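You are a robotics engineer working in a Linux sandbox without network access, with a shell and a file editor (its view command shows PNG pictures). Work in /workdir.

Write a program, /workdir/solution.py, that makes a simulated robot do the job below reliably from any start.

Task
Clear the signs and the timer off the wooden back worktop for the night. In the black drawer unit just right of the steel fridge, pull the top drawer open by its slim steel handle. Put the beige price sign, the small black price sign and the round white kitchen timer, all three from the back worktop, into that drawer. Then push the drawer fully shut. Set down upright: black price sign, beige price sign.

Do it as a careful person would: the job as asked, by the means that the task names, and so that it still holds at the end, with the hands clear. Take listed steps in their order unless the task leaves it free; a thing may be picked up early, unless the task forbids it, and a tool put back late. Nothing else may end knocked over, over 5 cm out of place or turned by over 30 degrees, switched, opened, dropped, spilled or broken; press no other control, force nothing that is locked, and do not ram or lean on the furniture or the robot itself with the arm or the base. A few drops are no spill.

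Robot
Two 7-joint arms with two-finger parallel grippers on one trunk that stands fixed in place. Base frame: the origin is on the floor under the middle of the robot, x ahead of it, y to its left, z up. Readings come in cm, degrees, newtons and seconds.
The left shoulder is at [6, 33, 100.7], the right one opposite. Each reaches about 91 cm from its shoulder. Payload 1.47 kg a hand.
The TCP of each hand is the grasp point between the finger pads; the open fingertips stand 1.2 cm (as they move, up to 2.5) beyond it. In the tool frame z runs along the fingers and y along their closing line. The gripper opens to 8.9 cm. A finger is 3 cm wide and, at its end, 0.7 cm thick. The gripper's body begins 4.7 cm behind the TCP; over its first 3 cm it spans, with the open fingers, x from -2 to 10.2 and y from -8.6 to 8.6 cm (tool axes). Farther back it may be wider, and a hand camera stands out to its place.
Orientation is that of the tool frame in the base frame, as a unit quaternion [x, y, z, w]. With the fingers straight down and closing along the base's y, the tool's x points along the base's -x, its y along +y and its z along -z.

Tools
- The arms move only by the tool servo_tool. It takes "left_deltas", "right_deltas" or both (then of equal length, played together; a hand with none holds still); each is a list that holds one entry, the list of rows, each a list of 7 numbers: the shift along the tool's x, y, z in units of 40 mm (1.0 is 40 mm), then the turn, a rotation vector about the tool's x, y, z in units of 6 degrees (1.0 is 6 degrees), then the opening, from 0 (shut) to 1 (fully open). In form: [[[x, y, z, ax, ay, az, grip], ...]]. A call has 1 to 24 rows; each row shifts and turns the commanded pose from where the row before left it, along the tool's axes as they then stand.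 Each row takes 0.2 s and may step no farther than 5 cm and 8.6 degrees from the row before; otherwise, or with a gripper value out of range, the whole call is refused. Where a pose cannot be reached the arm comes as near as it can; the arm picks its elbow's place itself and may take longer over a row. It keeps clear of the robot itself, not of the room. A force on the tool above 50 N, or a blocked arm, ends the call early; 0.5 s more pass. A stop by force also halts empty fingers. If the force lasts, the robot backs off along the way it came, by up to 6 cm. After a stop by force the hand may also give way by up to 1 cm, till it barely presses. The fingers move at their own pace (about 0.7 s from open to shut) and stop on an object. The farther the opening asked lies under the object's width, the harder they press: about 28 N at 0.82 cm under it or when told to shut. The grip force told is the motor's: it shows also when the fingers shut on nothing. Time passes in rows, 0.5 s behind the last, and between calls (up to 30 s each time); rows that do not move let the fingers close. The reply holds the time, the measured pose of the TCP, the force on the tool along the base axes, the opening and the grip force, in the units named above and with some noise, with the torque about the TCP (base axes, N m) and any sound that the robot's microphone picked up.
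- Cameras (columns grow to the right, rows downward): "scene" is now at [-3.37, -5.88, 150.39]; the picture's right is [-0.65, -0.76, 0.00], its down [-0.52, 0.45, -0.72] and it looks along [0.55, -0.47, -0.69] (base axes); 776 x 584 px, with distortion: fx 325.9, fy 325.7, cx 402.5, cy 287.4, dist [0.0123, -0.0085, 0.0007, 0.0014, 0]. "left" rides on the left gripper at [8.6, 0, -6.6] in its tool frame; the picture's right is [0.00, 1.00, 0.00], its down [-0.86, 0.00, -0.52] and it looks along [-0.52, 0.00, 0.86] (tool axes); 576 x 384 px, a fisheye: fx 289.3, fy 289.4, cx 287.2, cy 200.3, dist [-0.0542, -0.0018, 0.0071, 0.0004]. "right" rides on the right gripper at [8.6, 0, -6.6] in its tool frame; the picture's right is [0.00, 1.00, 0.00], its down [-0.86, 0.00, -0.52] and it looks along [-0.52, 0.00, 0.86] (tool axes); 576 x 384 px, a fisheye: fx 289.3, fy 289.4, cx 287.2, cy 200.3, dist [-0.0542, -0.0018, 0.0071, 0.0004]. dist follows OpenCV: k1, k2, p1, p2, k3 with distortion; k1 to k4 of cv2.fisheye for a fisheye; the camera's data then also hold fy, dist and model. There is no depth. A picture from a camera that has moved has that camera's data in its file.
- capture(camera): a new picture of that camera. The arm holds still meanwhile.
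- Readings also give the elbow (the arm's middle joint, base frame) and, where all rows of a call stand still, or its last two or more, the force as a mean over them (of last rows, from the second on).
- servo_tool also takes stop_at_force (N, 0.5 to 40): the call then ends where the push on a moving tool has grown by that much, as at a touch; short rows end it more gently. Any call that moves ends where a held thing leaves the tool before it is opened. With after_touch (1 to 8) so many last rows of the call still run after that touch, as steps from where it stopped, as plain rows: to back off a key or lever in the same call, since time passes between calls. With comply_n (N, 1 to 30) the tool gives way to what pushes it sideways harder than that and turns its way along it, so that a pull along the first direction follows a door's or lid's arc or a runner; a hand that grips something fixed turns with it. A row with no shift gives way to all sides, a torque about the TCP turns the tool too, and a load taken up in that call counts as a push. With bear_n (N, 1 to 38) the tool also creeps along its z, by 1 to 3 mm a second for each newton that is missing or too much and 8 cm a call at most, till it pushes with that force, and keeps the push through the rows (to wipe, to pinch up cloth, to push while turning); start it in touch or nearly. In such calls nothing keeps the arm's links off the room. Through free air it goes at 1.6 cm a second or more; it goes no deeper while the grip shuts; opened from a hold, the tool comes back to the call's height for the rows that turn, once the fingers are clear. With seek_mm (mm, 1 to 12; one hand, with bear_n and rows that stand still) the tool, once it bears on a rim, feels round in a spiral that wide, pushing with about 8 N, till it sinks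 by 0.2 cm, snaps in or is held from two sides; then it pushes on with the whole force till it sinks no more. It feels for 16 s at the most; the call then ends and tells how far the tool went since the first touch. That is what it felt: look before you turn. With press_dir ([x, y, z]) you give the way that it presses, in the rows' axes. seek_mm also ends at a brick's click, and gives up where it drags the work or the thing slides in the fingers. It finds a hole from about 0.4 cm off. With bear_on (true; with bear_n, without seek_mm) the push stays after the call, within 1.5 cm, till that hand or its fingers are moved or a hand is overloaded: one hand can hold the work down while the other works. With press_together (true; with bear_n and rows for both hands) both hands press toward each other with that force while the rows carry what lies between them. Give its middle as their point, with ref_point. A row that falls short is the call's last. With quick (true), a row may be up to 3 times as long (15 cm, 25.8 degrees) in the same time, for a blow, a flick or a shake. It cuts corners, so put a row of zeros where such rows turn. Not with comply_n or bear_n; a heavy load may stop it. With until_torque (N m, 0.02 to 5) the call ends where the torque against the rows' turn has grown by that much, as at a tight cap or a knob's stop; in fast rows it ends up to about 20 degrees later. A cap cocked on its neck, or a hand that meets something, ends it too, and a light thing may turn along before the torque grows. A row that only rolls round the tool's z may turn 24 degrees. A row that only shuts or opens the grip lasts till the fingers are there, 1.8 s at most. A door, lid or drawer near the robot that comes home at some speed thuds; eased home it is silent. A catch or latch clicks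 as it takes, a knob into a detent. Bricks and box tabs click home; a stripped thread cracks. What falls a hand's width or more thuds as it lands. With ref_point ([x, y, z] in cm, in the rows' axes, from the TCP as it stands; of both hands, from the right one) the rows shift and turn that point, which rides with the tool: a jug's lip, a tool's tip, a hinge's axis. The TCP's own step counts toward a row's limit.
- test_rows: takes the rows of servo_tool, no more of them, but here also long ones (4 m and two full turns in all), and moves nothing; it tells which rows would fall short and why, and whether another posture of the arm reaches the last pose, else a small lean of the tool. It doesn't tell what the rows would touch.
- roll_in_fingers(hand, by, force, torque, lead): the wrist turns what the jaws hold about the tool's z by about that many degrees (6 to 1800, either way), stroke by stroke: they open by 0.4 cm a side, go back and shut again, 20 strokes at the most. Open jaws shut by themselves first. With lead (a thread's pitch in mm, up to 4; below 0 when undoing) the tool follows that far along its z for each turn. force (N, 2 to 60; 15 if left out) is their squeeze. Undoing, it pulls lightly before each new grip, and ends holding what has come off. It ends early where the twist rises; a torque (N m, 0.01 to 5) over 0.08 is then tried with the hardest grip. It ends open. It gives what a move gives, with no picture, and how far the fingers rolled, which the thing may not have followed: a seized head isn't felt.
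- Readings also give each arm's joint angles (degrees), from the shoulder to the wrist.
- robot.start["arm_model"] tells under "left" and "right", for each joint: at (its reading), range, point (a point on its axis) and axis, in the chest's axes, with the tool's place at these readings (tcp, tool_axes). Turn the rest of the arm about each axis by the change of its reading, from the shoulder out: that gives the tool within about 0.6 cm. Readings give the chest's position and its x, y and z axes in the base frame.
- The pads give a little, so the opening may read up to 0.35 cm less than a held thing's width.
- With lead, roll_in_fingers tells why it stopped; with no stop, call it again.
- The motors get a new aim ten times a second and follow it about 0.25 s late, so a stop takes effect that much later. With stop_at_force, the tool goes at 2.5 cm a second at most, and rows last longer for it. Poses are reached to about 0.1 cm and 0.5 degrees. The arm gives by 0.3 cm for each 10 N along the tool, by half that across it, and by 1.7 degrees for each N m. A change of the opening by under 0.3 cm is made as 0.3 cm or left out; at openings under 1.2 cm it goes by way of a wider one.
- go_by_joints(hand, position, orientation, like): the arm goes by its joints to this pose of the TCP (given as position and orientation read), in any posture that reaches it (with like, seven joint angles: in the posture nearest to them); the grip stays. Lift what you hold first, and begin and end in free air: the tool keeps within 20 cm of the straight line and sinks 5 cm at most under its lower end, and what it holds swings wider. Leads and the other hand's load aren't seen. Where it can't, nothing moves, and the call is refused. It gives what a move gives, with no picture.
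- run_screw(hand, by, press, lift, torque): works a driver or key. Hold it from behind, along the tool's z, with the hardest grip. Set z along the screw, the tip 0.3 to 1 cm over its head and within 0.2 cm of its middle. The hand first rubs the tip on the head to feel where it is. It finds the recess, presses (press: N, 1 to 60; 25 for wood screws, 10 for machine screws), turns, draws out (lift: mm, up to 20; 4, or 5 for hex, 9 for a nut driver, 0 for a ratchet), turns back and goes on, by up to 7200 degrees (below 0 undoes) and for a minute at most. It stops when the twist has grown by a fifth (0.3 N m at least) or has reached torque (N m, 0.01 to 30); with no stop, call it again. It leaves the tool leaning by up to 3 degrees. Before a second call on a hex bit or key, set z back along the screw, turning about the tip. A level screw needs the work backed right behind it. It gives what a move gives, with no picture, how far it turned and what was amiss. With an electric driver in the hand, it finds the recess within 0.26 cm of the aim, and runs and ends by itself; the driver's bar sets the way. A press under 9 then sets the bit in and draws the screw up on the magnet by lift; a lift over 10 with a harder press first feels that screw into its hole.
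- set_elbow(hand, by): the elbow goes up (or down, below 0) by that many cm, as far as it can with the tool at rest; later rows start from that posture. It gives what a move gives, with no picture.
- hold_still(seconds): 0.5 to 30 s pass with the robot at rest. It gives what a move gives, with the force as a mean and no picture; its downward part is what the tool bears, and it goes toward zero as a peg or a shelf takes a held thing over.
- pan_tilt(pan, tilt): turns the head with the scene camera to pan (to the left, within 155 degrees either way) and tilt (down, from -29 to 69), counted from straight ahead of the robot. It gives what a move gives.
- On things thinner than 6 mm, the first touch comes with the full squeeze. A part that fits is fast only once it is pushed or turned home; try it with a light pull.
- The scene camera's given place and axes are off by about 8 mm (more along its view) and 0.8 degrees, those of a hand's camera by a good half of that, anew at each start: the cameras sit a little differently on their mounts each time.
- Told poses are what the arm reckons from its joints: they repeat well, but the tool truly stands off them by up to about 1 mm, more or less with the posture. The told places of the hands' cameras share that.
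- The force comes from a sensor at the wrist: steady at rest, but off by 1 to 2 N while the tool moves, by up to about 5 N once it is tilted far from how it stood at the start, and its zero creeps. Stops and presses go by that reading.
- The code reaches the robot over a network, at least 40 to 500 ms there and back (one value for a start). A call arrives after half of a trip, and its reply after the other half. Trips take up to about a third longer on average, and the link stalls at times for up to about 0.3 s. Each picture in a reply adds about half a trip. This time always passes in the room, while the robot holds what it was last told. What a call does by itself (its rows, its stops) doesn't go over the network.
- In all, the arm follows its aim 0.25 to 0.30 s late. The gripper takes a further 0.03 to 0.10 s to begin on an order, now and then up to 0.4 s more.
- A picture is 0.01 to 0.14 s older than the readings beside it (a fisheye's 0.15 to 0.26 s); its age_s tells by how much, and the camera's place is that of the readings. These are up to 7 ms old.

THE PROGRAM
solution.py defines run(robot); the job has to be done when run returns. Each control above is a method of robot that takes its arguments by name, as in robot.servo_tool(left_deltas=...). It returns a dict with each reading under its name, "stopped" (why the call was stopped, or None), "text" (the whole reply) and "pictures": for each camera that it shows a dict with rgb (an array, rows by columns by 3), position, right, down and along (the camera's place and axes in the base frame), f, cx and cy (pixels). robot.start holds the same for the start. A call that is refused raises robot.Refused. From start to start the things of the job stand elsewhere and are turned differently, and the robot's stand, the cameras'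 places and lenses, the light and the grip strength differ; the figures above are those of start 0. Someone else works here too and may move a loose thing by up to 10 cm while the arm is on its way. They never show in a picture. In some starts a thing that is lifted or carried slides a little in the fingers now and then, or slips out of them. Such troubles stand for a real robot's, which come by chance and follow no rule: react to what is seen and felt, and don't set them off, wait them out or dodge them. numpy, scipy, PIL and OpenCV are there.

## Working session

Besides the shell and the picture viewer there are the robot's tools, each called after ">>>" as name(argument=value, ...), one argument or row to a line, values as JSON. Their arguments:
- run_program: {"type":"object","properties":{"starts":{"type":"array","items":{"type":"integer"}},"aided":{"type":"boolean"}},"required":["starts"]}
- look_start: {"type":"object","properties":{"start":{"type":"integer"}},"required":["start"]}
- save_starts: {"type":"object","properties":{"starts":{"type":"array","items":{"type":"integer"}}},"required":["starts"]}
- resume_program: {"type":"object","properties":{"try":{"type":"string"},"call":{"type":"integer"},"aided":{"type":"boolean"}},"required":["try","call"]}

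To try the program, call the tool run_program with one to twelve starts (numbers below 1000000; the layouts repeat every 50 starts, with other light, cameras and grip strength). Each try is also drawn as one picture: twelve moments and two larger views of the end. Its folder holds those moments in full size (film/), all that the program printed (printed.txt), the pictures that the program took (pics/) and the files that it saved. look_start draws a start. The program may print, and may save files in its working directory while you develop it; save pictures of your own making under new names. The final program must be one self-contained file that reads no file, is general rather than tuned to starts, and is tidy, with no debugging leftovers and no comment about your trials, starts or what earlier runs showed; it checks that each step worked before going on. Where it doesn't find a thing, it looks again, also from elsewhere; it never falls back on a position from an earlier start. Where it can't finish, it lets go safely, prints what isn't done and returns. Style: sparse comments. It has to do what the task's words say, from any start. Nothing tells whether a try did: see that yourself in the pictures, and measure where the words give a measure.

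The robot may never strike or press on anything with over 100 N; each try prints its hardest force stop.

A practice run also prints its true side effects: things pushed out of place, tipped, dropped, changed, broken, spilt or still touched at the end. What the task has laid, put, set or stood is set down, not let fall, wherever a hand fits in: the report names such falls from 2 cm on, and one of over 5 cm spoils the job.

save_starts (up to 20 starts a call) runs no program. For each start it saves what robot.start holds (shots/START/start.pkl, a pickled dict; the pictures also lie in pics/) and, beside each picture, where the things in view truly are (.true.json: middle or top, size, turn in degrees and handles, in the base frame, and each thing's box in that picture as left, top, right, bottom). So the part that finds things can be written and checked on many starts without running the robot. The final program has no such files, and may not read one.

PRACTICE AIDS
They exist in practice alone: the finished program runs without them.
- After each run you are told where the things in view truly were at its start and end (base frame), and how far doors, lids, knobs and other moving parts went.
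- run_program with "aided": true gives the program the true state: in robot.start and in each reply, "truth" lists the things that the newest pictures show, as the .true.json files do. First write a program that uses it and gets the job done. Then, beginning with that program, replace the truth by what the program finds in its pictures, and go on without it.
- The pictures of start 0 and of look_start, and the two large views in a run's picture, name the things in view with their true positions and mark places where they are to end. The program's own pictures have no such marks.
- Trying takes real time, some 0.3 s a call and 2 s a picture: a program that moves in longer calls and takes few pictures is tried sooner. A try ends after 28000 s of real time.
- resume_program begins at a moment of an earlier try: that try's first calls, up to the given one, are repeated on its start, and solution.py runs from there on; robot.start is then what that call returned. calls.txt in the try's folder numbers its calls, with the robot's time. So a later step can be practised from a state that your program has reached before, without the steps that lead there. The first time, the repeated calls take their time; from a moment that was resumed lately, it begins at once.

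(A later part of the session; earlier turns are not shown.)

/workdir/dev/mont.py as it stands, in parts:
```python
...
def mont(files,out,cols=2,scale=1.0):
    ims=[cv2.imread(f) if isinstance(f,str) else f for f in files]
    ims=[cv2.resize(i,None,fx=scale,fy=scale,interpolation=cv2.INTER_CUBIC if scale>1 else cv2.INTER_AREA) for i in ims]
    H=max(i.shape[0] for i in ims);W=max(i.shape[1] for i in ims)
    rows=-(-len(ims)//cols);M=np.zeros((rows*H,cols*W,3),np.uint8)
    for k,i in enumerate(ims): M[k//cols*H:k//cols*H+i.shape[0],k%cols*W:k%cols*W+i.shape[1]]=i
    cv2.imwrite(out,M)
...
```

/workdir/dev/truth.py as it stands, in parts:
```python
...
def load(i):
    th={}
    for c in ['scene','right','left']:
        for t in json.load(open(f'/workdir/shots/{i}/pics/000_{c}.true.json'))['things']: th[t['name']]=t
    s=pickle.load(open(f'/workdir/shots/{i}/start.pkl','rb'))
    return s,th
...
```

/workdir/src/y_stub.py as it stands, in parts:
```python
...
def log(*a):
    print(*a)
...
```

```bash
cd /workdir; cat src/e_job.py src/y_stub.py
```

```text
class Job:
    def __init__(self, robot):
        self.body = Body(robot)
        self.arms = self.body.arms
        self.things = {}
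        self.out = self.wide = 0.0
        self.rests = {}
        self.parked = set()

    # The room.

    def fixtures(self):
        return [Solid(r) for r in FURNITURE] + [Solid(r, self.body.mount) for r in [PLATE] + MAST]

    def room(self, hand):
        other = OTHER[hand]
        return self.fixtures() + self.arms[other].solids(self.rests[other], OPEN)

    def others(self, name=None):
        return [s for key, T in self.things.items() if key != name for s in thing_solids(key, T)]

    def everything(self, hand):
        other = OTHER[hand]
        arm = self.arms[other].solids(self.body.joints(other), self.body.opening[other])
        return self.fixtures() + arm + supports(self.out) + drawer_solids(self.out) + self.others()

    # Free moves.

    def plan_rests(self):
        x, y = grid(np.linspace(PLATE[0], PLATE[1], 16), np.linspace(PLATE[2], PLATE[3], 47))
        plate = apply(self.body.mount, stack(x, y, 0))
        self.wide = min(29.0, 2.0 - plate[np.abs(plate[:, 1]) < 26, 0].max(initial=-99))
        solids = self.fixtures() + supports(self.wide) + drawer_solids(self.wide) + [Solid(CLUTTER)]
        self.rests = {hand: rest_posture(self.arms[hand], self.arms[OTHER[hand]], solids) for hand in HANDS}

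    def park(self, hand):
        if hand not in self.parked and self.body.travel(hand, self.rests[hand], self.everything(hand)):
            self.parked.add(hand)
        return hand in self.parked

    def go(self, hand, q):
        if not (self.park(OTHER[hand]) or self.park(hand) and self.park(OTHER[hand])):
            raise Failure('the idle arm finds no way to its rest')
        self.parked.discard(hand)
        return self.body.travel(hand, q, self.everything(hand))

    # The drawer.

    def slide(self, goal):
        body = self.body
        for _ in range(5):
            if abs(self.out - goal) < (2.5 if goal else 0.3):
                return
            rooms = {hand: self.room(hand) + self.others() for hand in HANDS}
            for hand, way, path, end in plan_stroke(self.arms, self.out, goal, rooms):
                if self.go(hand, path[0]):
                    break
            else:
                raise Failure('no arm reaches the handle')
            body.grip(hand, HANDLE_OPENING)
            body.move(hand, way[0])
            self.note('handle', hand)
            if body.move(hand, way[2], stop_at_force=10) and 0.7 < body.grip(hand, 0) < 1.5:
                self.stroke(hand, way[2], end)
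            body.grip(hand, HANDLE_OPENING)
            body.move(hand, body.tool(hand) @ shift(z=-7))
            self.note('let go', hand)
            self.measure_drawer(hand)
        raise Failure('the drawer does not go where it should')

    def stroke(self, hand, start, end):
        body, travel = self.body, self.out - end - (0 if end else 1.0)
        ease = (1 - np.cos(np.linspace(0, np.pi, 24)[1:])) / 2
        body.move(hand, shift(ease * travel) @ start)
        log('stroke', body.force(hand), body.width(hand))
        if not end and body.width(hand) > 0.7:
            body.press(hand, (1, 0, 0), 14, 3.0)
            log('home', body.force(hand), body.width(hand))
        moved = body.tool(hand)[0, 3] - start[0, 3]
        for name, T in self.things.items():
            if T[2, 3] < WORKTOP - 5:
                self.things[name] = shift(moved) @ T
        self.out -= moved

    # The things.

    def plan(self, name, detour):
        """The best grasp and carry: straight into the drawer, or first to a handier place."""
        T, others, bases = self.things[name], self.others(name), supports(self.out)
        rooms = {hand: self.room(hand) + drawer_solids(self.out) for hand in HANDS}
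        targets = ((drawer_spots(self.out), 0), (worktop_spots(name, self.arms), detour))
        best, least = None, np.inf
        for twists, rocks, floor in PINCH_KINDS[:1 if name == TIMER else None]:
            if least < floor:
                break
            found = []
            for hand, arm in self.arms.items():
                pinches = timer_pinches(T) if name == TIMER else sign_pinches(name, T, twists, rocks, arm)
                found += grasps(arm, hand, name, pinches, rooms[hand], bases, others)
            for grasp in distinct(found, 6):
                for spots, extra in targets:
                    if grasp.cost + extra + 1.2 < least:
                        carry = plan_carry(self.arms[grasp.hand], grasp.path[-1], name, grasp.seat, grasp.hold,
                                           spots, rooms[grasp.hand], bases, others)
                        if carry and grasp.cost + 0.6 * carry.cost + extra < least:
                            best, least = (grasp, carry), grasp.cost + 0.6 * carry.cost + extra
        return best

    def holds(self, hand, name):
        return abs(self.body.width(hand) - GRIP_WIDTHS[name]) < (0.5 if name == TIMER else 0.2)

    def pick(self, name, grasp):
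        body, hand = self.body, grasp.hand
        if not self.go(hand, grasp.path[0]):
            return False
        body.grip(hand, grasp.opening)
        body.move(hand, grasp.way[0])
        self.note('pre ' + name, hand)
        body.move(hand, grasp.way[2], step=1.5)
        self.note('near ' + name, hand)
        if body.move(hand, grasp.way[-1], stop_at_force=8):
            if grasp.spans[0] > 1 and name != TIMER:
                spans = np.maximum(np.minimum(grasp.spans, grasp.opening), 1.3)
                body.move(hand, grasp.closing[[0, 0, 0, 1, 2, 3, 4, 5, 6]], step=0.3,
                          openings=np.concatenate([np.linspace(grasp.opening, spans[0], 4)[1:], spans[1:]]))
                log('guided', body.force(hand), body.reading['stopped'])
            body.grip(hand, 0)
            log('pinch', body.width(hand), body.force(hand))
            self.note('pinch ' + name, hand)
            if self.holds(hand, name):
                return True
        body.grip(hand, grasp.opening)
        body.move(hand, grasp.way[::-1], step=1.5)
        return False

    def set_down(self, name, grasp, carry):
        body, hand = self.body, grasp.hand
        if not body.move(hand, carry.way[1:5], step=1.5) or not self.holds(hand, name):
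            log('LOST lifting', body.reading['stopped'], body.reading['text'][-200:])
            return False
        self.note('lift ' + name, hand)
        if not body.move(hand, carry.way[5:-4], step=1.8) or not self.holds(hand, name):
            log('LOST carrying', body.reading['stopped'], body.reading['text'][-200:])
            return False
        self.note('above ' + name, 'scene')
        zero = body.force(hand)
        drop = (body.tool(hand) - carry.way[-1])[2, 3]
        if drop > 3.5:
            body.move(hand, shift(z=3) @ carry.way[-1], stop_at_force=5)
            log('lowered', (body.tool(hand) - carry.way[-1])[:3, 3], body.force(hand) - zero, zero, body.reading['stopped'])
        for _ in range(3):
            if not self.holds(hand, name):
                log('LOST lowering', body.reading['stopped'], body.reading['text'][-200:])
                return False
            if body.press(hand, (0, 0, -1), 4, 3.0, zero) > 2:
                break
        log('down', (body.tool(hand) - carry.way[-1])[:3, 3], body.force(hand) - zero)
        body.grip(hand, RELEASES[name])
        self.things[name] = carry.end
        body.move(hand, shift(z=np.array([2, 4, 8, 13])) @ body.tool(hand), step=1.5)
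        self.note('put ' + name, hand)
        return True

    def put_away(self, name):
        for attempt in range(6):
            if self.things[name][2, 3] < WORKTOP - 5:
                return
            self.look_at(name)
            plan = self.plan(name, 5 + 10 * attempt)
            if plan is None:
                raise Failure(f'no way to take the {name}')
            grasp, carry = plan
            log('plan', name, grasp.hand, round(grasp.cost, 1), grasp.opening, 'pitch', np.degrees(np.arcsin(-grasp.way[-1][2, 2])).round(),
                (placement(grasp.seat) - placement(self.things[name]) + 180)[3:5] % 360 - 180, round(carry.cost, 1), placement(carry.end)[:4])
            if self.pick(name, grasp) and not self.set_down(name, grasp, carry):
                self.note('lost ' + name, grasp.hand)
                self.note('lost ' + name, 'scene')
                self.body.move(grasp.hand, shift(z=8) @ self.body.tool(grasp.hand))
        raise Failure(f'the {name} could not be put away')

    def view(self, target, heading, pitch, distance, hands=HANDS, spread=1.0):
        """Bring a hand camera to look at the target, about from this way; gives the hand."""
        h, p, d, roll = grid(np.arange(-45, 46, 15), (-20, -10, 0, 10), (0, 5, 11), (-40, 0, 40, 180))
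        tools = camera_poses(target, heading + h, pitch + p, distance + d, roll)
        cost = ((h / 20) ** 2 + (p / 12) ** 2 + (d / 6) ** 2) / spread + np.abs(roll) / 80
        found = []
        for hand in hands:
            arm, solids = self.arms[hand], self.room(hand) + supports(self.out) + drawer_solids(self.out) + self.others()
            if len(self.things) < 5:
                solids.append(Solid(CLUTTER))
            gap = ball_clearance(gripper_balls(OPEN), tools, solids)
            total = np.where(arm.within_reach(tools), cost + tightness(gap - 1.5), np.inf)
            best = cheapest(total, 50)
            which, path, strain = postures(arm, tools[best, None], OPEN, solids, 3)
            total = total[best[which]] + 2 * strain + joint_distance(path[:, 0], self.body.joints(hand)) / 80
            found += [(total[k], hand, path[k, 0]) for k in cheapest(total, 2)]
        for _, hand, q in sorted(found, key=lambda f: f[0]):
            if self.go(hand, q):
                return hand
        return None

    def run(self):
        self.find_counter()
        self.plan_rests()
        self.survey()
        self.slide(self.wide)
        for name in (BEIGE, BLACK, TIMER):
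            self.put_away(name)
        self.check_drawer()
        self.slide(0)
        for hand in HANDS:
            self.park(hand)

import pickle, time
np.set_printoptions(precision=1, suppress=True, linewidth=220)
NAMES = {'beige price sign': BEIGE, 'price sign': BLACK, 'kitchen timer': TIMER, 'mug': MUG, 'milk jug': JUG}
OFF = {BEIGE: (0, -1.85), BLACK: (0, -1.15), TIMER: (0, 0), MUG: (-1.9, 0), JUG: (-1.9, 0)}
DRAWER = 'top right back counter drawer'
LOG = []
def log(*a):
    print(*a)
class Aided(Job):
    def take(self, r):
        for t in r.get('truth') or []:
            old = self.truth.get(t['name'])
            if t['name'] in NAMES and old and np.linalg.norm(np.subtract(old['centre'], t['centre'])) > 0.3 and t['centre'][2] > 88 and abs(t['foot_top_z'][0] - 91) < 0.2:
                print('   MOVED', t['name'], old['centre'], old['yaw'], '->', t['centre'], t['yaw'], t['tilt'])
            self.truth[t['name']] = t
    def note(self, label, cam):
        r = self.body.robot.capture(camera=cam); self.take(r)
        d = dict(r['pictures'][cam]); d['png'] = cv2.imencode('.png', d.pop('rgb'))[1]
        LOG.append(dict(label=label, cam=cam, pic=d, truth=r.get('truth'), known=dict(self.truth), mount=self.body.mount,
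                        reading={k: v for k, v in self.body.reading.items() if k not in ('pictures', 'truth', 'text', 'arm_model')}))
        key = label.split(' ', 1)[-1]
        for n, k in NAMES.items():
            if k == key and n in self.truth:
                t = self.truth[n]; c = apply(self.body.mount, [t['centre']])[0]
                h = min(HANDS, key=lambda h: np.linalg.norm(self.body.tool(h)[:3, 3] - c))
                print('  ', label, 't', self.body.reading['time_s'], c, 'in hand', apply(inverse(self.body.tool(h)), [c])[0], 'yaw', t['yaw'], 'tilt', t['tilt'], t['foot_top_z'], '' if n in [x['name'] for x in r['truth']] else '(old)')
    def find_counter(self):
        self.truth = {}; self.take(self.body.robot.start)
        d = self.truth[DRAWER]; a = unit(np.array(d['axis'], float))
        o = np.array(d['handles'][0]) - a * d['now']
        self.body.set_mount(inverse(pose((o[0], o[1], 0)) @ turn('z', np.degrees(np.arctan2(-a[1], -a[0])))))
        self.out = d['now']
    def update(self):
        for n, k in NAMES.items():
            if n in self.truth:
                t = self.truth[n]
                self.things[k] = self.body.mount @ pose((*t['centre'][:2], 91 if t['centre'][2] > 88 else DRAWER_FLOOR)) @ turn('z', t['yaw']) @ shift(*OFF[k])
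    def head(self, target):
        p = apply(inverse(self.body.mount), [target])[0] - (-3, 0, 150)
        self.body.reading = self.body.robot.pan_tilt(pan=float(np.degrees(np.arctan2(p[1], p[0]))), tilt=float(np.degrees(np.arctan2(-p[2], np.hypot(p[0], p[1])))))
    def survey(self):
        self.update()
        self.park('left'); self.park('right'); self.park('left')
        self.head((5, 0, 88)); self.note('scene', 'scene')
        for target, heading, pitch, distance in (((0, 0, 78), 0, 35, 36), ((16, 20, 93), 15, 58, 38), ((18, -2, 93), 0, 58, 38), ((18, -24, 93), -25, 58, 36), ((18, -20, 93), 25, 45, 38)):
            hand = self.view(target, heading, pitch, distance)
            if hand: self.note('survey', hand)
            else: print('no view', target)
            self.update()
    def look_at(self, name):
        self.update()
        T = self.things[name]
        hand = self.view(T[:3, 3] + (0, 0, 3), -25 if T[1, 3] < -15 else 0, 55, 25, spread=3)
        if hand: self.note('look ' + name, hand)
        self.update()
    def measure_drawer(self, hand):
        print('drawer felt', round(self.out, 2), 'true', self.truth[DRAWER]['now'])
        self.out = self.truth[DRAWER]['now']
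    def check_drawer(self):
        for y in (8, -8):
            hand = self.view((3.5 - self.out / 2, y, 80), -4 * y, 70, 34, spread=3)
            if hand: self.note('drawer', hand)
def run(robot):
    job = Aided(robot); t0 = time.time()
    try:
        job.run()
    except Failure as e:
        print('FAILURE', e)
    finally:
        job.note('end', 'scene')
        pickle.dump(LOG, open('log.pkl', 'wb'))
        print('time', job.body.reading['time_s'], 'real', round(time.time() - t0))
```

```bash
cd /workdir; ls runs; cat runs/012_start5/printed.txt | head -60; echo; cat runs/012_start13/printed.txt | head -60; grep -h MOVED runs/*/printed.txt
```

```text
003_start4
004_start4
005_start4
006_start4
007_start4
008_start4
009_start4
010_start4
011_start4
012_start0
012_start1
012_start13
012_start17
012_start2
012_start23
012_start26
012_start5
stroke [4.3 2.5 0.1] 1.16
drawer felt 28.61 true 28.55
   look beige sign t 71.2 [ 16.4 -23.3  95. ] in hand [-4.5  0.2 18.6] yaw 77.0 tilt 0 [91.0, 99.1] 
plan beige sign left 2.1 4.6 pitch 63.0 [  0. -12.] 2.5 [ -7.  -10.   76.8 105. ]
   pre beige sign t 83.2 [ 16.4 -23.3  95. ] in hand [-1.8  2.7 12.9] yaw 77.0 tilt 0 [91.0, 99.1] 
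   near beige sign t 84.7 [ 16.4 -23.3  95. ] in hand [-1.7  2.4  7.9] yaw 77.0 tilt 0 [91.0, 99.1] 
guided [0.3 0.1 0.7] None
pinch 0.29 [0.3 0.  4.1]
   MOVED beige price sign [73.4, -4.3, 95.0] 77.0 -> [72.7, -4.1, 95.4] 77.0 12
   pinch beige sign t 91.6 [ 15.7 -23.1  95.4] in hand [-0.8  1.   3.2] yaw 77.0 tilt 12 [91.0, 99.8] 
   lift beige sign t 93.9 [ 15.6 -23.  102. ] in hand [-0.8  1.1  3.3] yaw 77.0 tilt 12 [97.6, 106.4] 
   above beige sign t 98.6 [ -8.8 -10.4 102.4] in hand [-0.9  1.   3.2] yaw 105.0 tilt 0 [98.3, 106.4] 
lowered [-0.   0.1  6.2] [-0.2 -0.1  0.9] [0.2 0.  0. ] stopped in row 7 (left hand): the held thing left the tool; the commanded pose is now the measured one
LOST lowering stopped in row 7 (left hand): the held thing left the tool; the commanded pose is now the measured one 0.7]
chest axes: [[1.0, 0.0, 0.0], [0.0, 1.0, 0.0], [0.0, 0.0, 1.0]]
head pan, tilt: [16.2, 42.6]
stopped in row 7 (left hand): the held thing left the tool; the commanded pose is now the measured one
   lost beige sign t 105.4 [-15.2 -12.4  77.7] in hand [-2.   9.4 10.5] yaw 109.0 tilt 106 [74.6, 80.9] 
   lost beige sign t 105.4 [-15.2 -12.4  77.7] in hand [-2.   9.4 10.5] yaw 109.0 tilt 106 [74.6, 80.9] 
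   look beige sign t 112.0 [-15.2 -12.4  77.7] in hand [-7.  -0.  20.5] yaw 109.0 tilt 106 [74.6, 80.9] 
plan beige sign right 0.8 4.6 pitch 73.0 [0. 0.] 1.9 [-11.1  10.   76.8 105. ]
   pre beige sign t 125.1 [-15.2 -12.4  77.7] in hand [-0.   1.6 16. ] yaw 109.0 tilt 106 [74.6, 80.9] 
   near beige sign t 126.6 [-15.2 -12.4  77.7] in hand [-0.2  1.6 11. ] yaw 109.0 tilt 106 [74.6, 80.9] 
pinch 0.0 [-0.1 -0.3  0.1]
   pinch beige sign t 130.9 [-15.2 -12.4  77.7] in hand [-1.3  1.7  5.5] yaw 109.0 tilt 106 [74.6, 80.9] 
   look black sign t 138.9 [  7.8 -13.7  93.9] in hand [-2.   1.  16.7] yaw -106.0 tilt 0 [91.0, 96.7] 
plan black sign left 2.5 4.6 pitch 65.0 [ 0. 12.] 0.9 [ -15.1   12.5   76.8 -135. ]
   pre black sign t 157.1 [  7.8 -13.7  93.9] in hand [-3.1  0.8 11.6] yaw -106.0 tilt 0 [91.0, 96.7] 
   near black sign t 158.8 [  7.8 -13.7  93.9] in hand [-3.   0.7  6.5] yaw -106.0 tilt 0 [91.0, 96.7] 
guided [ 0.2 -0.1  0.2] None
pinch 0.32 [0.1 0.1 0.2]
   MOVED price sign [64.8, 5.3, 93.9] -106.0 -> [64.2, 5.5, 94.1] -106.0 16
   pinch black sign t 165.9 [  7.2 -13.5  94.1] in hand [-0.8 -0.5  1.6] yaw -106.0 tilt 16 [91.0, 97.3] 
   lift black sign t 167.7 [  7.1 -13.5  95.9] in hand [-0.8 -0.5  1.6] yaw -106.0 tilt 16 [92.7, 99.0] 
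   above black sign t 175.6 [-14.2  11.9  95.9] in hand [-0.8 -0.4  1.7] yaw -135.0 tilt 4 [93.0, 98.9] 
lowered [ 0. -0.  3.] [-0.4 -0.1 -0.3] [ 0.3  0.1 -0.3] None
down [ 0.1 -0.  -0. ] [-0.9  0.3  5.6]
   put black sign t 193.2 [-14.   11.6  79.6] in hand [-6.3 -3.4 13. ] yaw -135.0 tilt 0 [76.7, 82.5] 
   look timer t 197.9 [21.1 -6.9 92.7] in hand [-2.9 -0.  16.8] yaw 174.0 tilt 0 [91.0, 94.4] 
plan timer left 1.8 8.9 pitch 70.0 [0. 0.] 1.8 [ -5.1   5.   76.8 165. ]
   pre timer t 206.8 [21.1 -6.9 92.7] in hand [ 2.3  0.  12.5] yaw 174.0 tilt 0 [91.0, 94.4] 
   near timer t 208.3 [21.1 -6.9 92.7] in hand [2.3 0.1 7.4] yaw 174.0 tilt 0 [91.0, 94.4] 
pinch 6.19 [-0.3  0.3  0.5]
   pinch timer t 212.9 [21.1 -6.9 92.7] in hand [ 0.4 -0.   2.2] yaw 175.0 tilt 0 [91.0, 94.5] 
   lift timer t 214.7 [21.1 -6.9 94.5] in hand [ 0.4 -0.   2.2] yaw 175.0 tilt 0 [92.8, 96.2] 
   above timer t 220.2 [-5.1  4.8 94.5] in hand [ 0.4 -0.   2.2] yaw 166.0 tilt 1 [92.7, 96.3] 
lowered [-0.1  0.1  3. ] [-0.3  0.4  0.6] [ 0.2  0.1 -2. ] None
down [-0.1  0.1 -0.1] [-0.2 -0.2  2.9]
   put timer t 237.2 [-5.1  5.  78.5] in hand [ 4.7 -0.  14.3] yaw 166.0 tilt 0 [76.7, 80.2] 
stroke [-3.7 -3.   0.4] 1.12
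drawer felt 5.01 true 4.99
stroke [10.1  9.1 -0.8] 1.12
home [-14.1  -4.8   1.7] 1.12
drawer felt -0.06 true 0.0
time 295.7 real 433

stroke [4.6 3.2 0.1] 1.16
drawer felt 28.57 true 28.59
   look beige sign t 80.7 [ 23.9 -17.7  95. ] in hand [-1.1  1.9 16.2] yaw -128.0 tilt 0 [91.0, 99.1] 
plan beige sign left 8.6 8.9 pitch 45.0 [ 0. 56.] 2.6 [ -11.1   15.    76.8 -165. ]
   pre beige sign t 112.3 [ 23.9 -17.7  95. ] in hand [-1.1 -4.9 10.7] yaw -128.0 tilt 0 [91.0, 99.1] 
   near beige sign t 114.9 [ 23.9 -17.7  95. ] in hand [-1.3 -4.9  5.8] yaw -128.0 tilt 0 [91.0, 99.1] 
guided [-0.3 -0.3  0. ] None
pinch 0.28 [ 0.  -0.2  0.2]
   MOVED beige price sign [85.9, 1.3, 95.0] -128.0 -> [82.6, 3.9, 95.0] -128.0 56
   pinch beige sign t 128.4 [ 20.6 -15.1  95. ] in hand [-0.8  1.   3.5] yaw -128.0 tilt 56 [91.0, 99.0] 
   lift beige sign t 131.6 [ 20.9 -15.3 103.8] in hand [-0.8  1.   4.2] yaw -128.0 tilt 56 [99.7, 107.9] 
LOST carrying stopped in row 19 (left hand): the held thing left the tool; the commanded pose is now the measured one .0, 0.0001, 0.0], [-0.0001, 1.0, 0.0], [0.0, 0.0, 1.0]]
head pan, tilt: [15.3, 40.5]
heard: thud
stopped in row 19 (left hand): the held thing left the tool; the commanded pose is now the measured one
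   lost beige sign t 142.0 [-5.1  9.  77.7] in hand [-2.8 10.6 26.9] yaw 167.0 tilt 106 [74.6, 80.9] 
   lost beige sign t 142.0 [-5.1  9.  77.7] in hand [-2.8 10.6 26.9] yaw 167.0 tilt 106 [74.6, 80.9] 
   look beige sign t 148.7 [-5.1  9.  77.7] in hand [-4.7  0.1 16.5] yaw 167.0 tilt 106 [74.6, 80.9] 
FAILURE no way to take the beige sign
time 148.7 real 236
   MOVED beige price sign [85.9, 1.3, 95.0] -128.0 -> [82.6, 3.9, 95.0] -128.0 56
   MOVED beige price sign [90.7, 9.5, 95.0] -77.0 -> [87.0, 8.9, 95.2] -80.0 57
   MOVED beige price sign [90.0, -12.1, 95.0] -103.0 -> [86.1, -10.8, 95.3] -114.0 57
   MOVED price sign [79.5, -0.4, 93.9] -110.0 -> [78.6, -0.2, 94.1] -125.0 16
   MOVED beige price sign [52.4, -35.5, 95.0] -165.0 -> [51.3, -31.3, 94.8] -169.0 66
   MOVED beige price sign [79.4, -10.5, 95.0] -104.0 -> [77.1, -9.9, 95.8] -93.0 47
   MOVED beige price sign [73.4, -4.3, 95.0] 77.0 -> [72.7, -4.1, 95.4] 77.0 12
   MOVED price sign [64.8, 5.3, 93.9] -106.0 -> [64.2, 5.5, 94.1] -106.0 16
```

```bash
cd /workdir; tail -25 runs/012_start23/printed.txt; tail -45 runs/012_start23/calls.txt | cut -c1-220; cat dev/base.py; cat dev/fake.py dev/offline.py dev/all.sh dev/truth.py dev/viz.py dev/mont.py
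```

```text
   pinch black sign t 130.8 [ 2.3  3.9 93.9] in hand [0.  0.5 1.9] yaw 59.0 tilt 4 [91.0, 96.9] 
   lift black sign t 132.3 [ 2.3  3.9 95.6] in hand [0.  0.4 2. ] yaw 60.0 tilt 4 [92.7, 98.6] 
   above black sign t 136.3 [-7.6  3.1 95.6] in hand [-0.   0.4  1.9] yaw 60.0 tilt 4 [92.6, 98.6] 
lowered [-0. -0.  3.] [-0.2  0.2  0.1] [ 0.1 -0.2 -0.3] None
down [ 0.  -0.1  0. ] [-0.2  0.4  4.6]
   put black sign t 153.8 [-7.8  3.1 79.6] in hand [-0.   3.4 14.4] yaw 61.0 tilt 0 [76.7, 82.5] 
   look timer t 156.4 [ 25.7 -34.1  92.7] in hand [-2.9 -0.1 16.9] yaw -162.0 tilt 0 [91.0, 94.4] 
plan timer right 2.6 8.9 pitch 60.0 [0. 0.] 9.5 [ -4.7  12.5  76.8 -30. ]
   pre timer t 173.2 [ 25.7 -34.1  92.7] in hand [ 3.5 -0.  11.8] yaw -162.0 tilt 0 [91.0, 94.4] 
   near timer t 174.9 [ 25.7 -34.1  92.7] in hand [3.6 0.  6.7] yaw -162.0 tilt 0 [91.0, 94.4] 
pinch 6.16 [-0.1  0.1  0.3]
   pinch timer t 179.5 [ 25.7 -34.1  92.7] in hand [ 0.7 -0.   2. ] yaw -162.0 tilt 0 [91.0, 94.5] 
   lift timer t 181.2 [ 25.7 -34.2  94.5] in hand [ 0.7 -0.   2. ] yaw -162.0 tilt 1 [92.7, 96.2] 
   above timer t 189.2 [-4.5 12.6 94.3] in hand [ 0.8 -0.1  2. ] yaw -30.0 tilt 0 [92.6, 96.1] 
lowered [-0. -0.  3.] [ 0.4 -0.2  0.3] [ 0.  -0.4 -2. ] None
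down [ 0. -0. -0.] [0.2 1.1 4.2]
   put timer t 207.2 [-4.6 12.4 78.5] in hand [ 7.1 -0.2 13.1] yaw -30.0 tilt 0 [76.7, 80.2] 
drawer felt 26.21 true 29.16
drawer felt 29.16 true 28.93
drawer felt 28.93 true 28.72
drawer felt 28.72 true 28.59
stroke [-4.5 -6.   3.8] 1.17
drawer felt 4.97 true 4.96
FAILURE the drawer does not go where it should
time 316.1 real 440
129 257.0 s servo_tool
130 257.8 s servo_tool
131 257.9 s capture
132 258.9 s servo_tool
133 259.7 s servo_tool
134 260.9 s servo_tool
135 260.9 s capture
136 264.9 s go_by_joints
137 268.0 s go_by_joints
138 268.8 s servo_tool
139 269.5 s servo_tool
140 269.6 s capture
141 273.3 s servo_tool
142 274.1 s servo_tool
143 275.2 s servo_tool
144 275.3 s capture
145 278.2 s go_by_joints
146 279.0 s servo_tool
147 279.8 s servo_tool
148 279.9 s capture
149 283.6 s servo_tool
150 284.3 s servo_tool
151 285.5 s servo_tool
152 285.6 s capture
153 288.5 s go_by_joints
154 289.5 s go_by_joints
155 290.3 s servo_tool
156 291.1 s servo_tool
157 291.2 s capture
158 294.9 s servo_tool
159 295.7 s servo_tool
160 297.0 s servo_tool
161 297.1 s capture
162 300.4 s go_by_joints
163 301.6 s go_by_joints
164 302.4 s servo_tool
165 303.2 s servo_tool
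166 303.2 s capture
167 306.7 s servo_tool
168 307.9 s servo_tool
169 313.1 s servo_tool
170 314.9 s servo_tool
171 316.1 s servo_tool
172 316.1 s capture
173 316.2 s capture
import numpy as np, cv2
from scipy.spatial.transform import Rotation as Rot

def unit(v):
    v = np.asarray(v, float)
    return v / np.linalg.norm(v)

def rotz(deg):
    return Rot.from_euler('z', deg, degrees=True).as_matrix()

def rotv(v):
    return Rot.from_rotvec(np.asarray(v,float), degrees=True).as_matrix()

DOWN = np.diag([-1., 1., -1.])

class Cam:
    def __init__(s, d):
        s.d = d
        s.rgb = d.get('rgb')
        s.p = np.array(d['position'], float)
        R = np.array([d['right'], d['down'], d['along']], float)
        u, _, vt = np.linalg.svd(R)
        s.R = u @ vt
        s.f = np.array([d['f'], d.get('fy', d['f'])]); s.c = np.array([d['cx'], d['cy']])
        s.k = np.array(d['dist'], float); s.fish = d['model'] == 'fisheye'
    def project(s, P):
        q = (np.asarray(P, float) - s.p) @ s.R.T
        x, y, z = q[..., 0], q[..., 1], q[..., 2]
        k = s.k
        if s.fish:
            r = np.hypot(x, y) + 1e-9
            t = np.arctan2(r, z); t2 = t * t
            g = t * (1 + t2 * (k[0] + t2 * (k[1] + t2 * (k[2] + t2 * k[3])))) / r
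            u, v = x * g, y * g
        else:
            z = np.maximum(z, 1e-3); x = x / z; y = y / z
            r2 = np.minimum(x * x + y * y, 4); g = 1 + r2 * (k[0] + r2 * (k[1] + r2 * k[4]))
            u = x * g + 2 * k[2] * x * y + k[3] * (r2 + 2 * x * x)
            v = y * g + k[2] * (r2 + 2 * y * y) + 2 * k[3] * x * y
        return np.stack([u, v], -1) * s.f + s.c
    def rays(s, uv):
        uv = np.asarray(uv, float); n = (uv - s.c) / s.f; k = s.k
        if s.fish:
            r = np.linalg.norm(n, axis=-1) + 1e-9; t = r.copy()
            for _ in range(8):
                t2 = t * t; t = r / (1 + t2 * (k[0] + t2 * (k[1] + t2 * (k[2] + t2 * k[3]))))
            q = np.concatenate([n * (np.sin(t) / r)[..., None], np.cos(t)[..., None]], -1)
        else:
            x, y = n[..., 0], n[..., 1]
            for _ in range(8):
                r2 = x * x + y * y; g = 1 + r2 * (k[0] + r2 * (k[1] + r2 * k[4]))
                x, y = (n[..., 0] - 2 * k[2] * x * y - k[3] * (r2 + 2 * x * x)) / g, (n[..., 1] - k[2] * (r2 + 2 * y * y) - 2 * k[3] * x * y) / g
            q = np.stack([x, y, np.ones_like(x)], -1); q /= np.linalg.norm(q, axis=-1, keepdims=True)
        return q @ s.R
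    def on_z(s, uv, z):
        d = s.rays(uv)
        return s.p + d * ((z - s.p[2]) / d[..., 2])[..., None]

class Bot:
    def __init__(s, robot):
        s.r = robot; s.last = robot.start; s.grip = {'left': 1., 'right': 1.}
    def pose(s, h):
        return np.array(s.last[h + '_position'], float), Rot.from_quat(s.last[h + '_orientation']).as_matrix()
    def rows(s, h, way, grip=None, step=4., turn=8.):
        p, R = s.pose(h); g = s.grip[h] if grip is None else grip; rows = []
        for P, Q in way:
            P = np.asarray(P, float)
            rv = Rot.from_matrix(R.T @ Q).as_rotvec(degrees=True)
            n = max(1, int(np.ceil(max(np.linalg.norm(P - p) / step, np.linalg.norm(rv) / turn))))
            d = (P - p) / n
            for i in range(n):
                rows.append([*(R.T @ d / 4), *(rv / n / 6), g]); R = R @ rotv(rv / n)
            p = P
        return [[float(x) for x in r] for r in rows]
    def move(s, h, way, grip=None, step=4., turn=8., **kw):
        rows = s.rows(h, way, grip, step, turn)
        if grip is not None: s.grip[h] = grip
        for i in range(0, len(rows), 24):
            s.last = s.r.servo_tool(**{h + '_deltas': [rows[i:i + 24]]}, **kw)
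            if s.last['stopped']: print('STOPPED', s.last['stopped']); break
        p, R = s.pose(h)
        print(h, 't', s.last['time_s'], 'err', np.round(p - way[-1][0], 2), round(np.degrees(Rot.from_matrix(R.T @ way[-1][1]).magnitude()), 1), 'q', s.last[h + '_joint angles'], 'F', s.last[h + '_wrist_force'], 'w', s.last[h + '_grip_width'], list(s.last.get('pictures', {})))
        return s.last

def skew(a):
    return np.array([[0, -a[2], a[1]], [a[2], 0, -a[0]], [-a[1], a[0], 0.]])

class Arm:
    def __init__(s, start, h):
        m = start['arm_model'][h]
        C = np.array(start['chest axes']).T; c = np.array(start['chest position'])
        ax = np.array(m['axis']) @ C.T; ax /= np.linalg.norm(ax, axis=1)[:, None]
        pt = np.array(m['point']) @ C.T + c
        tcp = C @ m['tcp'] + c; T = C @ np.array(m['tool_axes']).T
        for i in range(6, -1, -1):
            R = rotv(-m['at'][i] * ax[i])
            ax[i + 1:] = ax[i + 1:] @ R.T; pt[i + 1:] = (pt[i + 1:] - pt[i]) @ R.T + pt[i]
            tcp = R @ (tcp - pt[i]) + pt[i]; T = R @ T
        s.ax, s.pt, s.tcp, s.T = ax, pt, tcp, Rot.from_matrix(T).as_matrix()
        s.lo, s.hi = np.array(m['range']).T
        s.K = np.array([skew(a) for a in ax]); s.K2 = s.K @ s.K
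    def links(s, q):
        q = np.radians(np.atleast_2d(q)); n = len(q)
        R = np.broadcast_to(np.eye(3), (n, 3, 3)); t = np.zeros((n, 3)); Rs = []; ts = []
        for i in range(7):
            E = np.eye(3) + np.sin(q[:, i])[:, None, None] * s.K[i] + (1 - np.cos(q[:, i]))[:, None, None] * s.K2[i]
            R2 = R @ E; t = t + (R - R2) @ s.pt[i]; R = R2
            Rs.append(R); ts.append(t)
        return np.stack(Rs, 1), np.stack(ts, 1)
    def fk(s, q):
        R, t = s.links(q)
        return R[:, 6] @ s.tcp + t[:, 6], R[:, 6] @ s.T
    def ik(s, P, Q, q, its=40):
        q = np.array(np.atleast_2d(q), float)
        for _ in range(its):
            R, t = s.links(q); p = R[:, 6] @ s.tcp + t[:, 6]
            e = np.concatenate([P - p, 25 * Rot.from_matrix(Q @ (R[:, 6] @ s.T).transpose(0, 2, 1)).as_rotvec()], 1)
            a = np.einsum('nkij,kj->nki', R, s.ax); o = np.einsum('nkij,kj->nki', R, s.pt) + t
            J = np.concatenate([np.cross(a, p[:, None] - o), 25 * a], 2)
            en = np.linalg.norm(e, axis=1)
            if en.max() < .01: break
            d = (J @ np.linalg.solve(J.transpose(0, 2, 1) @ J + (1 + 3 * en)[:, None, None] * np.eye(6), e[..., None]))[..., 0]
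            q = np.clip(q + np.degrees(d), s.lo + 3, s.hi - 3)
        return q, en

def tool(az, pitch, roll=0):
    return rotz(az) @ rotv([0, -(90 - pitch), 0]) @ DOWN @ rotz(roll)

class Ex(Bot):
    def __init__(s,robot):
        super().__init__(robot); s.A={h:Arm(robot.start,h) for h in ('left','right')}; s.log=[]
    def goq(s,h,q):
        p,R=s.A[h].fk(q); t=s.last['time_s']
        try:
            s.last=s.r.go_by_joints(hand=h,position=p[0].tolist(),orientation=Rot.from_matrix(R[0]).as_quat().tolist(),like=[float(x) for x in q])
            print('goq',np.round(q).tolist(),'->',s.last[h+'_joint angles'],round(s.last['time_s']-t,1),s.last['stopped'])
        except s.r.Refused as e: print('refused',e)
    def go(s,h,P,Q,q=None):
        if q is None: q=s.last[h+'_joint angles']
        q,e=s.A[h].ik(np.array(P,float),Q,q,100)
        if e[0]>.2: print('ik err',e)
        s.goq(h,q[0])
    def snap(s,c):
        r=s.r.capture(camera=c); s.log.append((r['pictures'][c],{k:v for k,v in s.last.items() if k not in('pictures','truth','text')},r.get('truth'))); return r
    def save(s,n='log.pkl'):
        import pickle; pickle.dump((s.r.start,s.log),open(n,'wb'))
"""Kinematic stand-in for the robot, for planner checks."""
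import sys,time,pickle,copy; sys.path[:0]=['/workdir/dev']
import numpy as np
from truth import load,frame
def module(*files):
    g={'__name__':'sol'}; src=''.join(open('/workdir/src/'+f).read() for f in files); open('/tmp/sol_%d.py'%__import__('os').getpid(),'w').write(src)
    exec(compile(src,'/tmp/sol_%d.py'%__import__('os').getpid(),'exec'),g); return type('M',(),{k:staticmethod(v) if callable(v) else v for k,v in g.items() if not k.startswith('__')}),g
class Refused(Exception): pass
class Fake:
    Refused=Refused
    def __init__(s,M,i):
        s.M=M; st,th=load(i); s.start=dict(st); s.arms={h:M.Arm(st,h) for h in M.HANDS}
        s.q={h:np.array(st[h+'_joint angles'],float) for h in M.HANDS}; s.w={h:8.9 for h in M.HANDS}; s.t=0; s.calls=0; s.obj=None
        o,yaw=frame(th); s.mount=M.inverse(M.pose((*o,0))@M.turn('z',yaw)); s.th=th; s.rng=np.random.default_rng(i); s.expect=0
    def reading(s,stopped=None):
        r={'stopped':stopped,'text':'','time_s':round(s.t,1)}; s.calls+=1
        for h,a in s.arms.items():
            T=a.tool(s.q[h])[0]; r[h+'_position']=T[:3,3].tolist(); r[h+'_orientation']=s.M.Rotation.from_matrix(T[:3,:3]).as_quat().tolist()
            r[h+'_joint angles']=s.q[h].tolist(); r[h+'_grip_width']=max(s.w[h],s.expect) if s.w[h]<0.1 else s.w[h]; r[h+'_wrist_force']=[0,0,0]
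        return r
    def go_by_joints(s,hand,position,orientation,like):
        q=np.array(like)+s.rng.normal(size=7)*0.7; T=s.arms[hand].tool(np.array(like))
        q,ok=s.arms[hand].solve(T,q[None]); s.q[hand]=q[0]; s.t+=2; return s.reading()
    def pan_tilt(s,pan,tilt): return s.reading()
    def servo_tool(s,left_deltas=None,right_deltas=None,**o):
        h='left' if left_deltas else 'right'; rows=np.array((left_deltas or right_deltas)[0]); a=s.arms[h]; T=a.tool(s.q[h])[0]
        assert len(rows)<=24 and (np.linalg.norm(rows[:,:3],axis=1)<=1.25).all() and (np.linalg.norm(rows[:,3:6],axis=1)<=8.6/6).all() and (rows[:,6]>=0).all() and (rows[:,6]<=1).all()
        for r in rows:
            T=T@s.M.pose(r[:3]*4,s.M.Rotation.from_rotvec(r[3:6]*6,degrees=True).as_matrix())
            q,ok=a.solve(T[None],s.q[h][None]); s.q[h]=q[0]; s.w[h]=r[6]*8.9; s.t+=.2
            if not ok[0]: s.short=getattr(s,'short',0)+1
        s.t+=.6; return s.reading()
from fake import *
M,g=module('a_geom.py','b_plan.py','d_body.py','e_job.py','y_stub.py')
class Off(g['Aided']):
    def note(s,label,cam):
        r=s.body.robot
        if label=='handle': r.expect=1.17
        if label.startswith('pre '): r.expect=M.GRIP_WIDTHS[label[4:]]
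    def take(s,r): s.truth=dict(s.body.robot.th)
    def update(s):
        if not s.things: super().update()
    def measure_drawer(s,hand): s.out=max(s.out,0) if s.out>1.5 else 0
tr=M.Body.travel
def travel(s,hand,goal,solids):
    t=time.time(); c=s.robot.calls; q0=s.joints(hand); ok=tr(s,hand,goal,solids)
    if not ok or time.time()-t>2.5: print('  travel',hand,ok,round(time.time()-t,1),s.robot.calls-c,q0.round(),goal.round(),s.arms[hand].clearance(np.array([q0,goal]),s.opening[hand],solids))
    return ok
g['Body'].travel=travel
g['log']=lambda *a: print(' ',*a) if a[0]=='plan' else None
for i in map(int,sys.argv[1:]):
    r=Fake(M,i); j=Off(r); t=time.time(); print('start',i)
    try: j.run()
    except M.Failure as e: print('  FAILURE',e)
    print('  done',round(time.time()-t),'s; sim',round(r.t),'calls',r.calls,'short',getattr(r,'short',0),flush=True)
export OMP_NUM_THREADS=1 OPENBLAS_NUM_THREADS=1; (python3 dev/offline.py $(seq 0 14) > /tmp/o1.txt 2>&1 &  python3 dev/offline.py $(seq 15 29) > /tmp/o2.txt 2>&1; wait); cat /tmp/o1.txt /tmp/o2.txt | grep -v "^  plan" | cut -c1-190 | paste -sd' ' | sed 's/start/\nstart/g; s/  */ /g'
import json,pickle,numpy as np
def load(i):
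    th={}
    for c in ['scene','right','left']:
        for t in json.load(open(f'/workdir/shots/{i}/pics/000_{c}.true.json'))['things']: th[t['name']]=t
    s=pickle.load(open(f'/workdir/shots/{i}/start.pkl','rb'))
    return s,th
def frame(th):
    d=th['top right back counter drawer']
    a=np.array(d['axis'][:2],float); a/=np.linalg.norm(a)
    yaw=np.degrees(np.arctan2(-a[1],-a[0]))
    h=np.array(d['handles'][0]); o=h[:2]-a*d['now']
    return o,yaw
import json,cv2,numpy as np
from base import *
from mont import mont
def pic(f):
    d=json.load(open(f.replace('.png','.json'))); d['rgb']=cv2.imread(f)[...,::-1].copy(); return d
def camk(f,o=(0,0),yaw=0):
    d=pic(f); R=rotz(-yaw)
    d['position']=R@(np.array(d['position'])-[o[0],o[1],0])
    for k in ('right','down','along'): d[k]=R@np.array(d[k])
    return Cam(d)
def rect(c,axis,val,ur,vr,res=10,gamma=1.,grid=5):
    # axis z: u=-Y, v=-X ; axis x: u=-Y, v=-Z ; axis y: u=X, v=-Z
    u=np.arange(ur[0],ur[1],np.sign(ur[1]-ur[0])/res); v=np.arange(vr[0],vr[1],np.sign(vr[1]-vr[0])/res)
    U,V=np.meshgrid(u,v); W=np.full_like(U,val)
    P={'z':np.stack([V,U,W],-1),'x':np.stack([W,U,V],-1),'y':np.stack([U,W,V],-1)}[axis]
    uv=c.project(P).astype(np.float32)
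    im=cv2.remap(c.rgb,uv[...,0],uv[...,1],cv2.INTER_CUBIC)[...,::-1]
    im=(255*(im/255.)**gamma).astype(np.uint8).copy(); g=im.copy()
    for a in range(-200,250,grid):
        x=int(round(abs(a-ur[0])*res)); y=int(round(abs(a-vr[0])*res))
        if min(ur)<=a<=max(ur): cv2.line(g,(x,0),(x,9999),(0,255,0),1); cv2.putText(im,str(a),(x+1,10),0,.35,(0,0,255)); cv2.putText(g,str(a),(x+1,10),0,.35,(0,0,255))
        if min(vr)<=a<=max(vr): cv2.line(g,(0,y),(9999,y),(0,255,0),1); cv2.putText(im,str(a),(0,y-1),0,.35,(0,0,255)); cv2.putText(g,str(a),(0,y-1),0,.35,(0,0,255))
    return cv2.addWeighted(im,.75,g,.25,0)
def tri(obs):
    A=np.zeros((3,3));b=np.zeros(3)
    for c,uv in obs:
        d=c.rays(np.array(uv,float)); M=np.eye(3)-np.outer(d,d); A+=M; b+=M@c.p
    P=np.linalg.solve(A,b); return P,[np.round(c.project(P)-uv,1).tolist() for c,uv in obs]
import sys,cv2,numpy as np
def mont(files,out,cols=2,scale=1.0):
    ims=[cv2.imread(f) if isinstance(f,str) else f for f in files]
    ims=[cv2.resize(i,None,fx=scale,fy=scale,interpolation=cv2.INTER_CUBIC if scale>1 else cv2.INTER_AREA) for i in ims]
    H=max(i.shape[0] for i in ims);W=max(i.shape[1] for i in ims)
    rows=-(-len(ims)//cols);M=np.zeros((rows*H,cols*W,3),np.uint8)
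    for k,i in enumerate(ims): M[k//cols*H:k//cols*H+i.shape[0],k%cols*W:k%cols*W+i.shape[1]]=i
    cv2.imwrite(out,M)
if __name__=='__main__': mont(sys.argv[4:],sys.argv[1],int(sys.argv[2]),float(sys.argv[3]))
```

```bash
cd /workdir; ls runs/012_start23 runs/012_start23/film; sed -n 118,132p runs/012_start23/calls.txt; python3 - <<'E'
import pickle,cv2,numpy as np,sys
sys.path.insert(0,'dev')
from mont import mont
L=pickle.load(open('runs/012_start23/log.pkl','rb'))
ims=[]
for e in L[-12:]:
    r=e['reading']; h=e['cam']
    if h!='scene':
        p=(e['mount']@np.append(r[h+'_position'],1))[:3]
        print(e['label'],h,r['time_s'],p.round(1),r[h+'_joint angles'],r[h+'_wrist_force'],r['stopped'])
    if e['label'] in('handle','let go'): ims.append(cv2.imdecode(e['pic']['png'],1)[...,::-1])
mont(ims[:6],'/tmp/a.png',3,0.8)
E
```

```text
runs/012_start23:
calls.txt
film
film.png
log.pkl
pics
printed.txt
solution.py

runs/012_start23/film:
00_0s.png
01_21s.png
02_40s.png
03_63s.png
04_84s.png
05_105s.png
06_127s.png
07_154s.png
08_185s.png
09_227s.png
10_273s.png
11_316s.png
118 233.1 s go_by_joints
119 234.1 s go_by_joints
120 235.2 s go_by_joints
121 237.3 s go_by_joints
122 238.9 s go_by_joints
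123 241.0 s go_by_joints
124 244.1 s go_by_joints
125 246.2 s go_by_joints
126 248.0 s go_by_joints
127 249.8 s go_by_joints
128 251.4 s go_by_joints
129 257.0 s servo_tool
130 257.8 s servo_tool
131 257.9 s capture
132 258.9 s servo_tool
drawer left 227.0 [-18.  -13.3 108. ] [60.2, 17.4, 30.3, 82.4, -38.6, 101.5, 121.1] [-0.2, -0.2, -0.3] None
handle right 257.8 [-29.1   2.1  88.3] [65.7, -2.6, 30.2, 136.5, -29.8, 68.9, 28.6] [-0.8, -1.3, 1.0] stopped in row 1 (right hand): the force on the tool passed its limit at 68 N (the readings are from after the stop); the commanded pose is now the measured one
let go right 260.9 [-32.6   3.9  94.3] [67.6, -4.7, 32.7, 127.4, -24.4, 79.1, 25.1] [-0.1, -0.5, 0.4] None
handle right 269.5 [-32.1  -0.4  86.1] [31.7, 21.0, 69.5, 127.2, -33.8, 88.0, -141.6] [-0.5, -0.1, 0.6] None
let go right 275.2 [-32.4   0.   86.6] [32.0, 20.8, 69.7, 126.3, -33.4, 88.6, -141.3] [-0.1, -0.2, 0.5] None
handle right 279.8 [-31.9  -0.4  86.1] [30.5, 20.4, 70.0, 127.7, -33.6, 87.2, -142.0] [-0.4, -0.6, 0.9] None
let go right 285.5 [-32.1  -0.1  86.7] [31.5, 20.8, 69.7, 126.2, -33.3, 88.9, -142.0] [-0.3, -0.5, 0.4] None
handle right 291.1 [-31.7  -0.4  86.1] [24.1, 32.9, 79.3, 126.2, -41.5, 94.9, -134.3] [-0.5, -0.7, 0.5] None
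let go right 297.0 [-32.   -0.1  86.6] [24.9, 32.4, 79.3, 125.2, -40.8, 95.6, -134.2] [-0.3, -0.9, 0.6] None
handle right 303.2 [-31.8   6.   86.7] [30.1, 15.9, 70.4, 127.5, -39.1, 75.3, -143.6] [-0.3, -0.8, -0.1] None
let go right 316.1 [-8.1  6.  86.7] [15.3, 19.1, 54.9, 121.9, -52.8, 66.0, -165.8] [-0.1, -0.6, 0.4] None
```

View /tmp/a.png

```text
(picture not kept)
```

```bash
cd /workdir; python3 - <<'E'
import pickle,cv2,numpy as np,sys
L=pickle.load(open('runs/012_start23/log.pkl','rb'))
for e in L:
    r=e['reading']; h=e['cam']
    d=[t for t in e['truth'] if t['name']=='top right back counter drawer']
    print(e['label'],h,r['time_s'],d[0]['now'] if d else None,end=' | ')
E
echo; sed -n 104,131p runs/012_start23/calls.txt | paste -sd' '; head -8 runs/012_start23/printed.txt
```

```text
scene scene 13.7 3.0 | survey right 20.6 3.0 | survey right 22.8 3.0 | survey right 26.9 3.0 | survey right 28.3 3.0 | survey right 29.7 3.0 | handle right 40.5 3.0 | let go right 55.3 26.21 | look beige sign right 62.6 26.21 | pre beige sign right 70.5 26.21 | near beige sign right 72.0 26.21 | pinch beige sign right 84.7 26.21 | lift beige sign right 86.2 26.21 | above beige sign scene 91.7 26.21 | put beige sign right 108.8 26.21 | look black sign right 112.2 26.21 | pre black sign left 125.2 26.21 | near black sign left 126.7 26.21 | pinch black sign left 130.8 26.21 | lift black sign left 132.3 26.21 | above black sign scene 136.3 26.21 | put black sign left 153.8 26.21 | look timer left 156.4 26.21 | pre timer right 173.2 26.21 | near timer right 174.9 26.21 | pinch timer right 179.5 26.21 | lift timer right 181.2 26.21 | above timer scene 189.2 26.21 | put timer right 207.2 26.21 | drawer right 213.5 26.21 | drawer left 227.0 26.21 | handle right 257.8 29.16 | let go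 right 260.9 29.16 | handle right 269.5 29.16 | let go right 275.2 28.93 | handle right 279.8 28.93 | let go right 285.5 28.72 | handle right 291.1 28.72 | let go right 297.0 28.59 | handle right 303.2 28.59 | let go right 316.1 4.96 | end scene 316.1 4.96 | 
104 204.4 s servo_tool 105 207.2 s servo_tool 106 207.2 s capture 107 210.4 s go_by_joints 108 213.5 s go_by_joints 109 213.6 s capture 110 215.6 s go_by_joints 111 218.8 s go_by_joints 112 220.4 s go_by_joints 113 222.7 s go_by_joints 114 223.9 s go_by_joints 115 227.0 s servo_tool 116 227.1 s capture 117 231.2 s go_by_joints 118 233.1 s go_by_joints 119 234.1 s go_by_joints 120 235.2 s go_by_joints 121 237.3 s go_by_joints 122 238.9 s go_by_joints 123 241.0 s go_by_joints 124 244.1 s go_by_joints 125 246.2 s go_by_joints 126 248.0 s go_by_joints 127 249.8 s go_by_joints 128 251.4 s go_by_joints 129 257.0 s servo_tool 130 257.8 s servo_tool 131 257.9 s capture
stroke [ 3.7  2.  -3.7] 1.12
drawer felt 26.16 true 26.21
   look beige sign t 62.6 [ 10.4 -34.5  95. ] in hand [-2.5  1.1 21.1] yaw -165.0 tilt 0 [91.0, 99.1] 
plan beige sign right 12.6 8.9 pitch 37.0 [ 0. 64.] 1.6 [ -14.7  -10.    76.8 -105. ]
   pre beige sign t 70.5 [ 10.4 -34.5  95. ] in hand [-3.9 -5.1 10.8] yaw -165.0 tilt 0 [91.0, 99.1] 
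   near beige sign t 72.0 [ 10.4 -34.5  95. ] in hand [-3.8 -5.2  5.8] yaw -165.0 tilt 0 [91.0, 99.1] 
guided [-1.1 -0.1  0.8] None
pinch 0.31 [-1.  -0.7  4.4]
```

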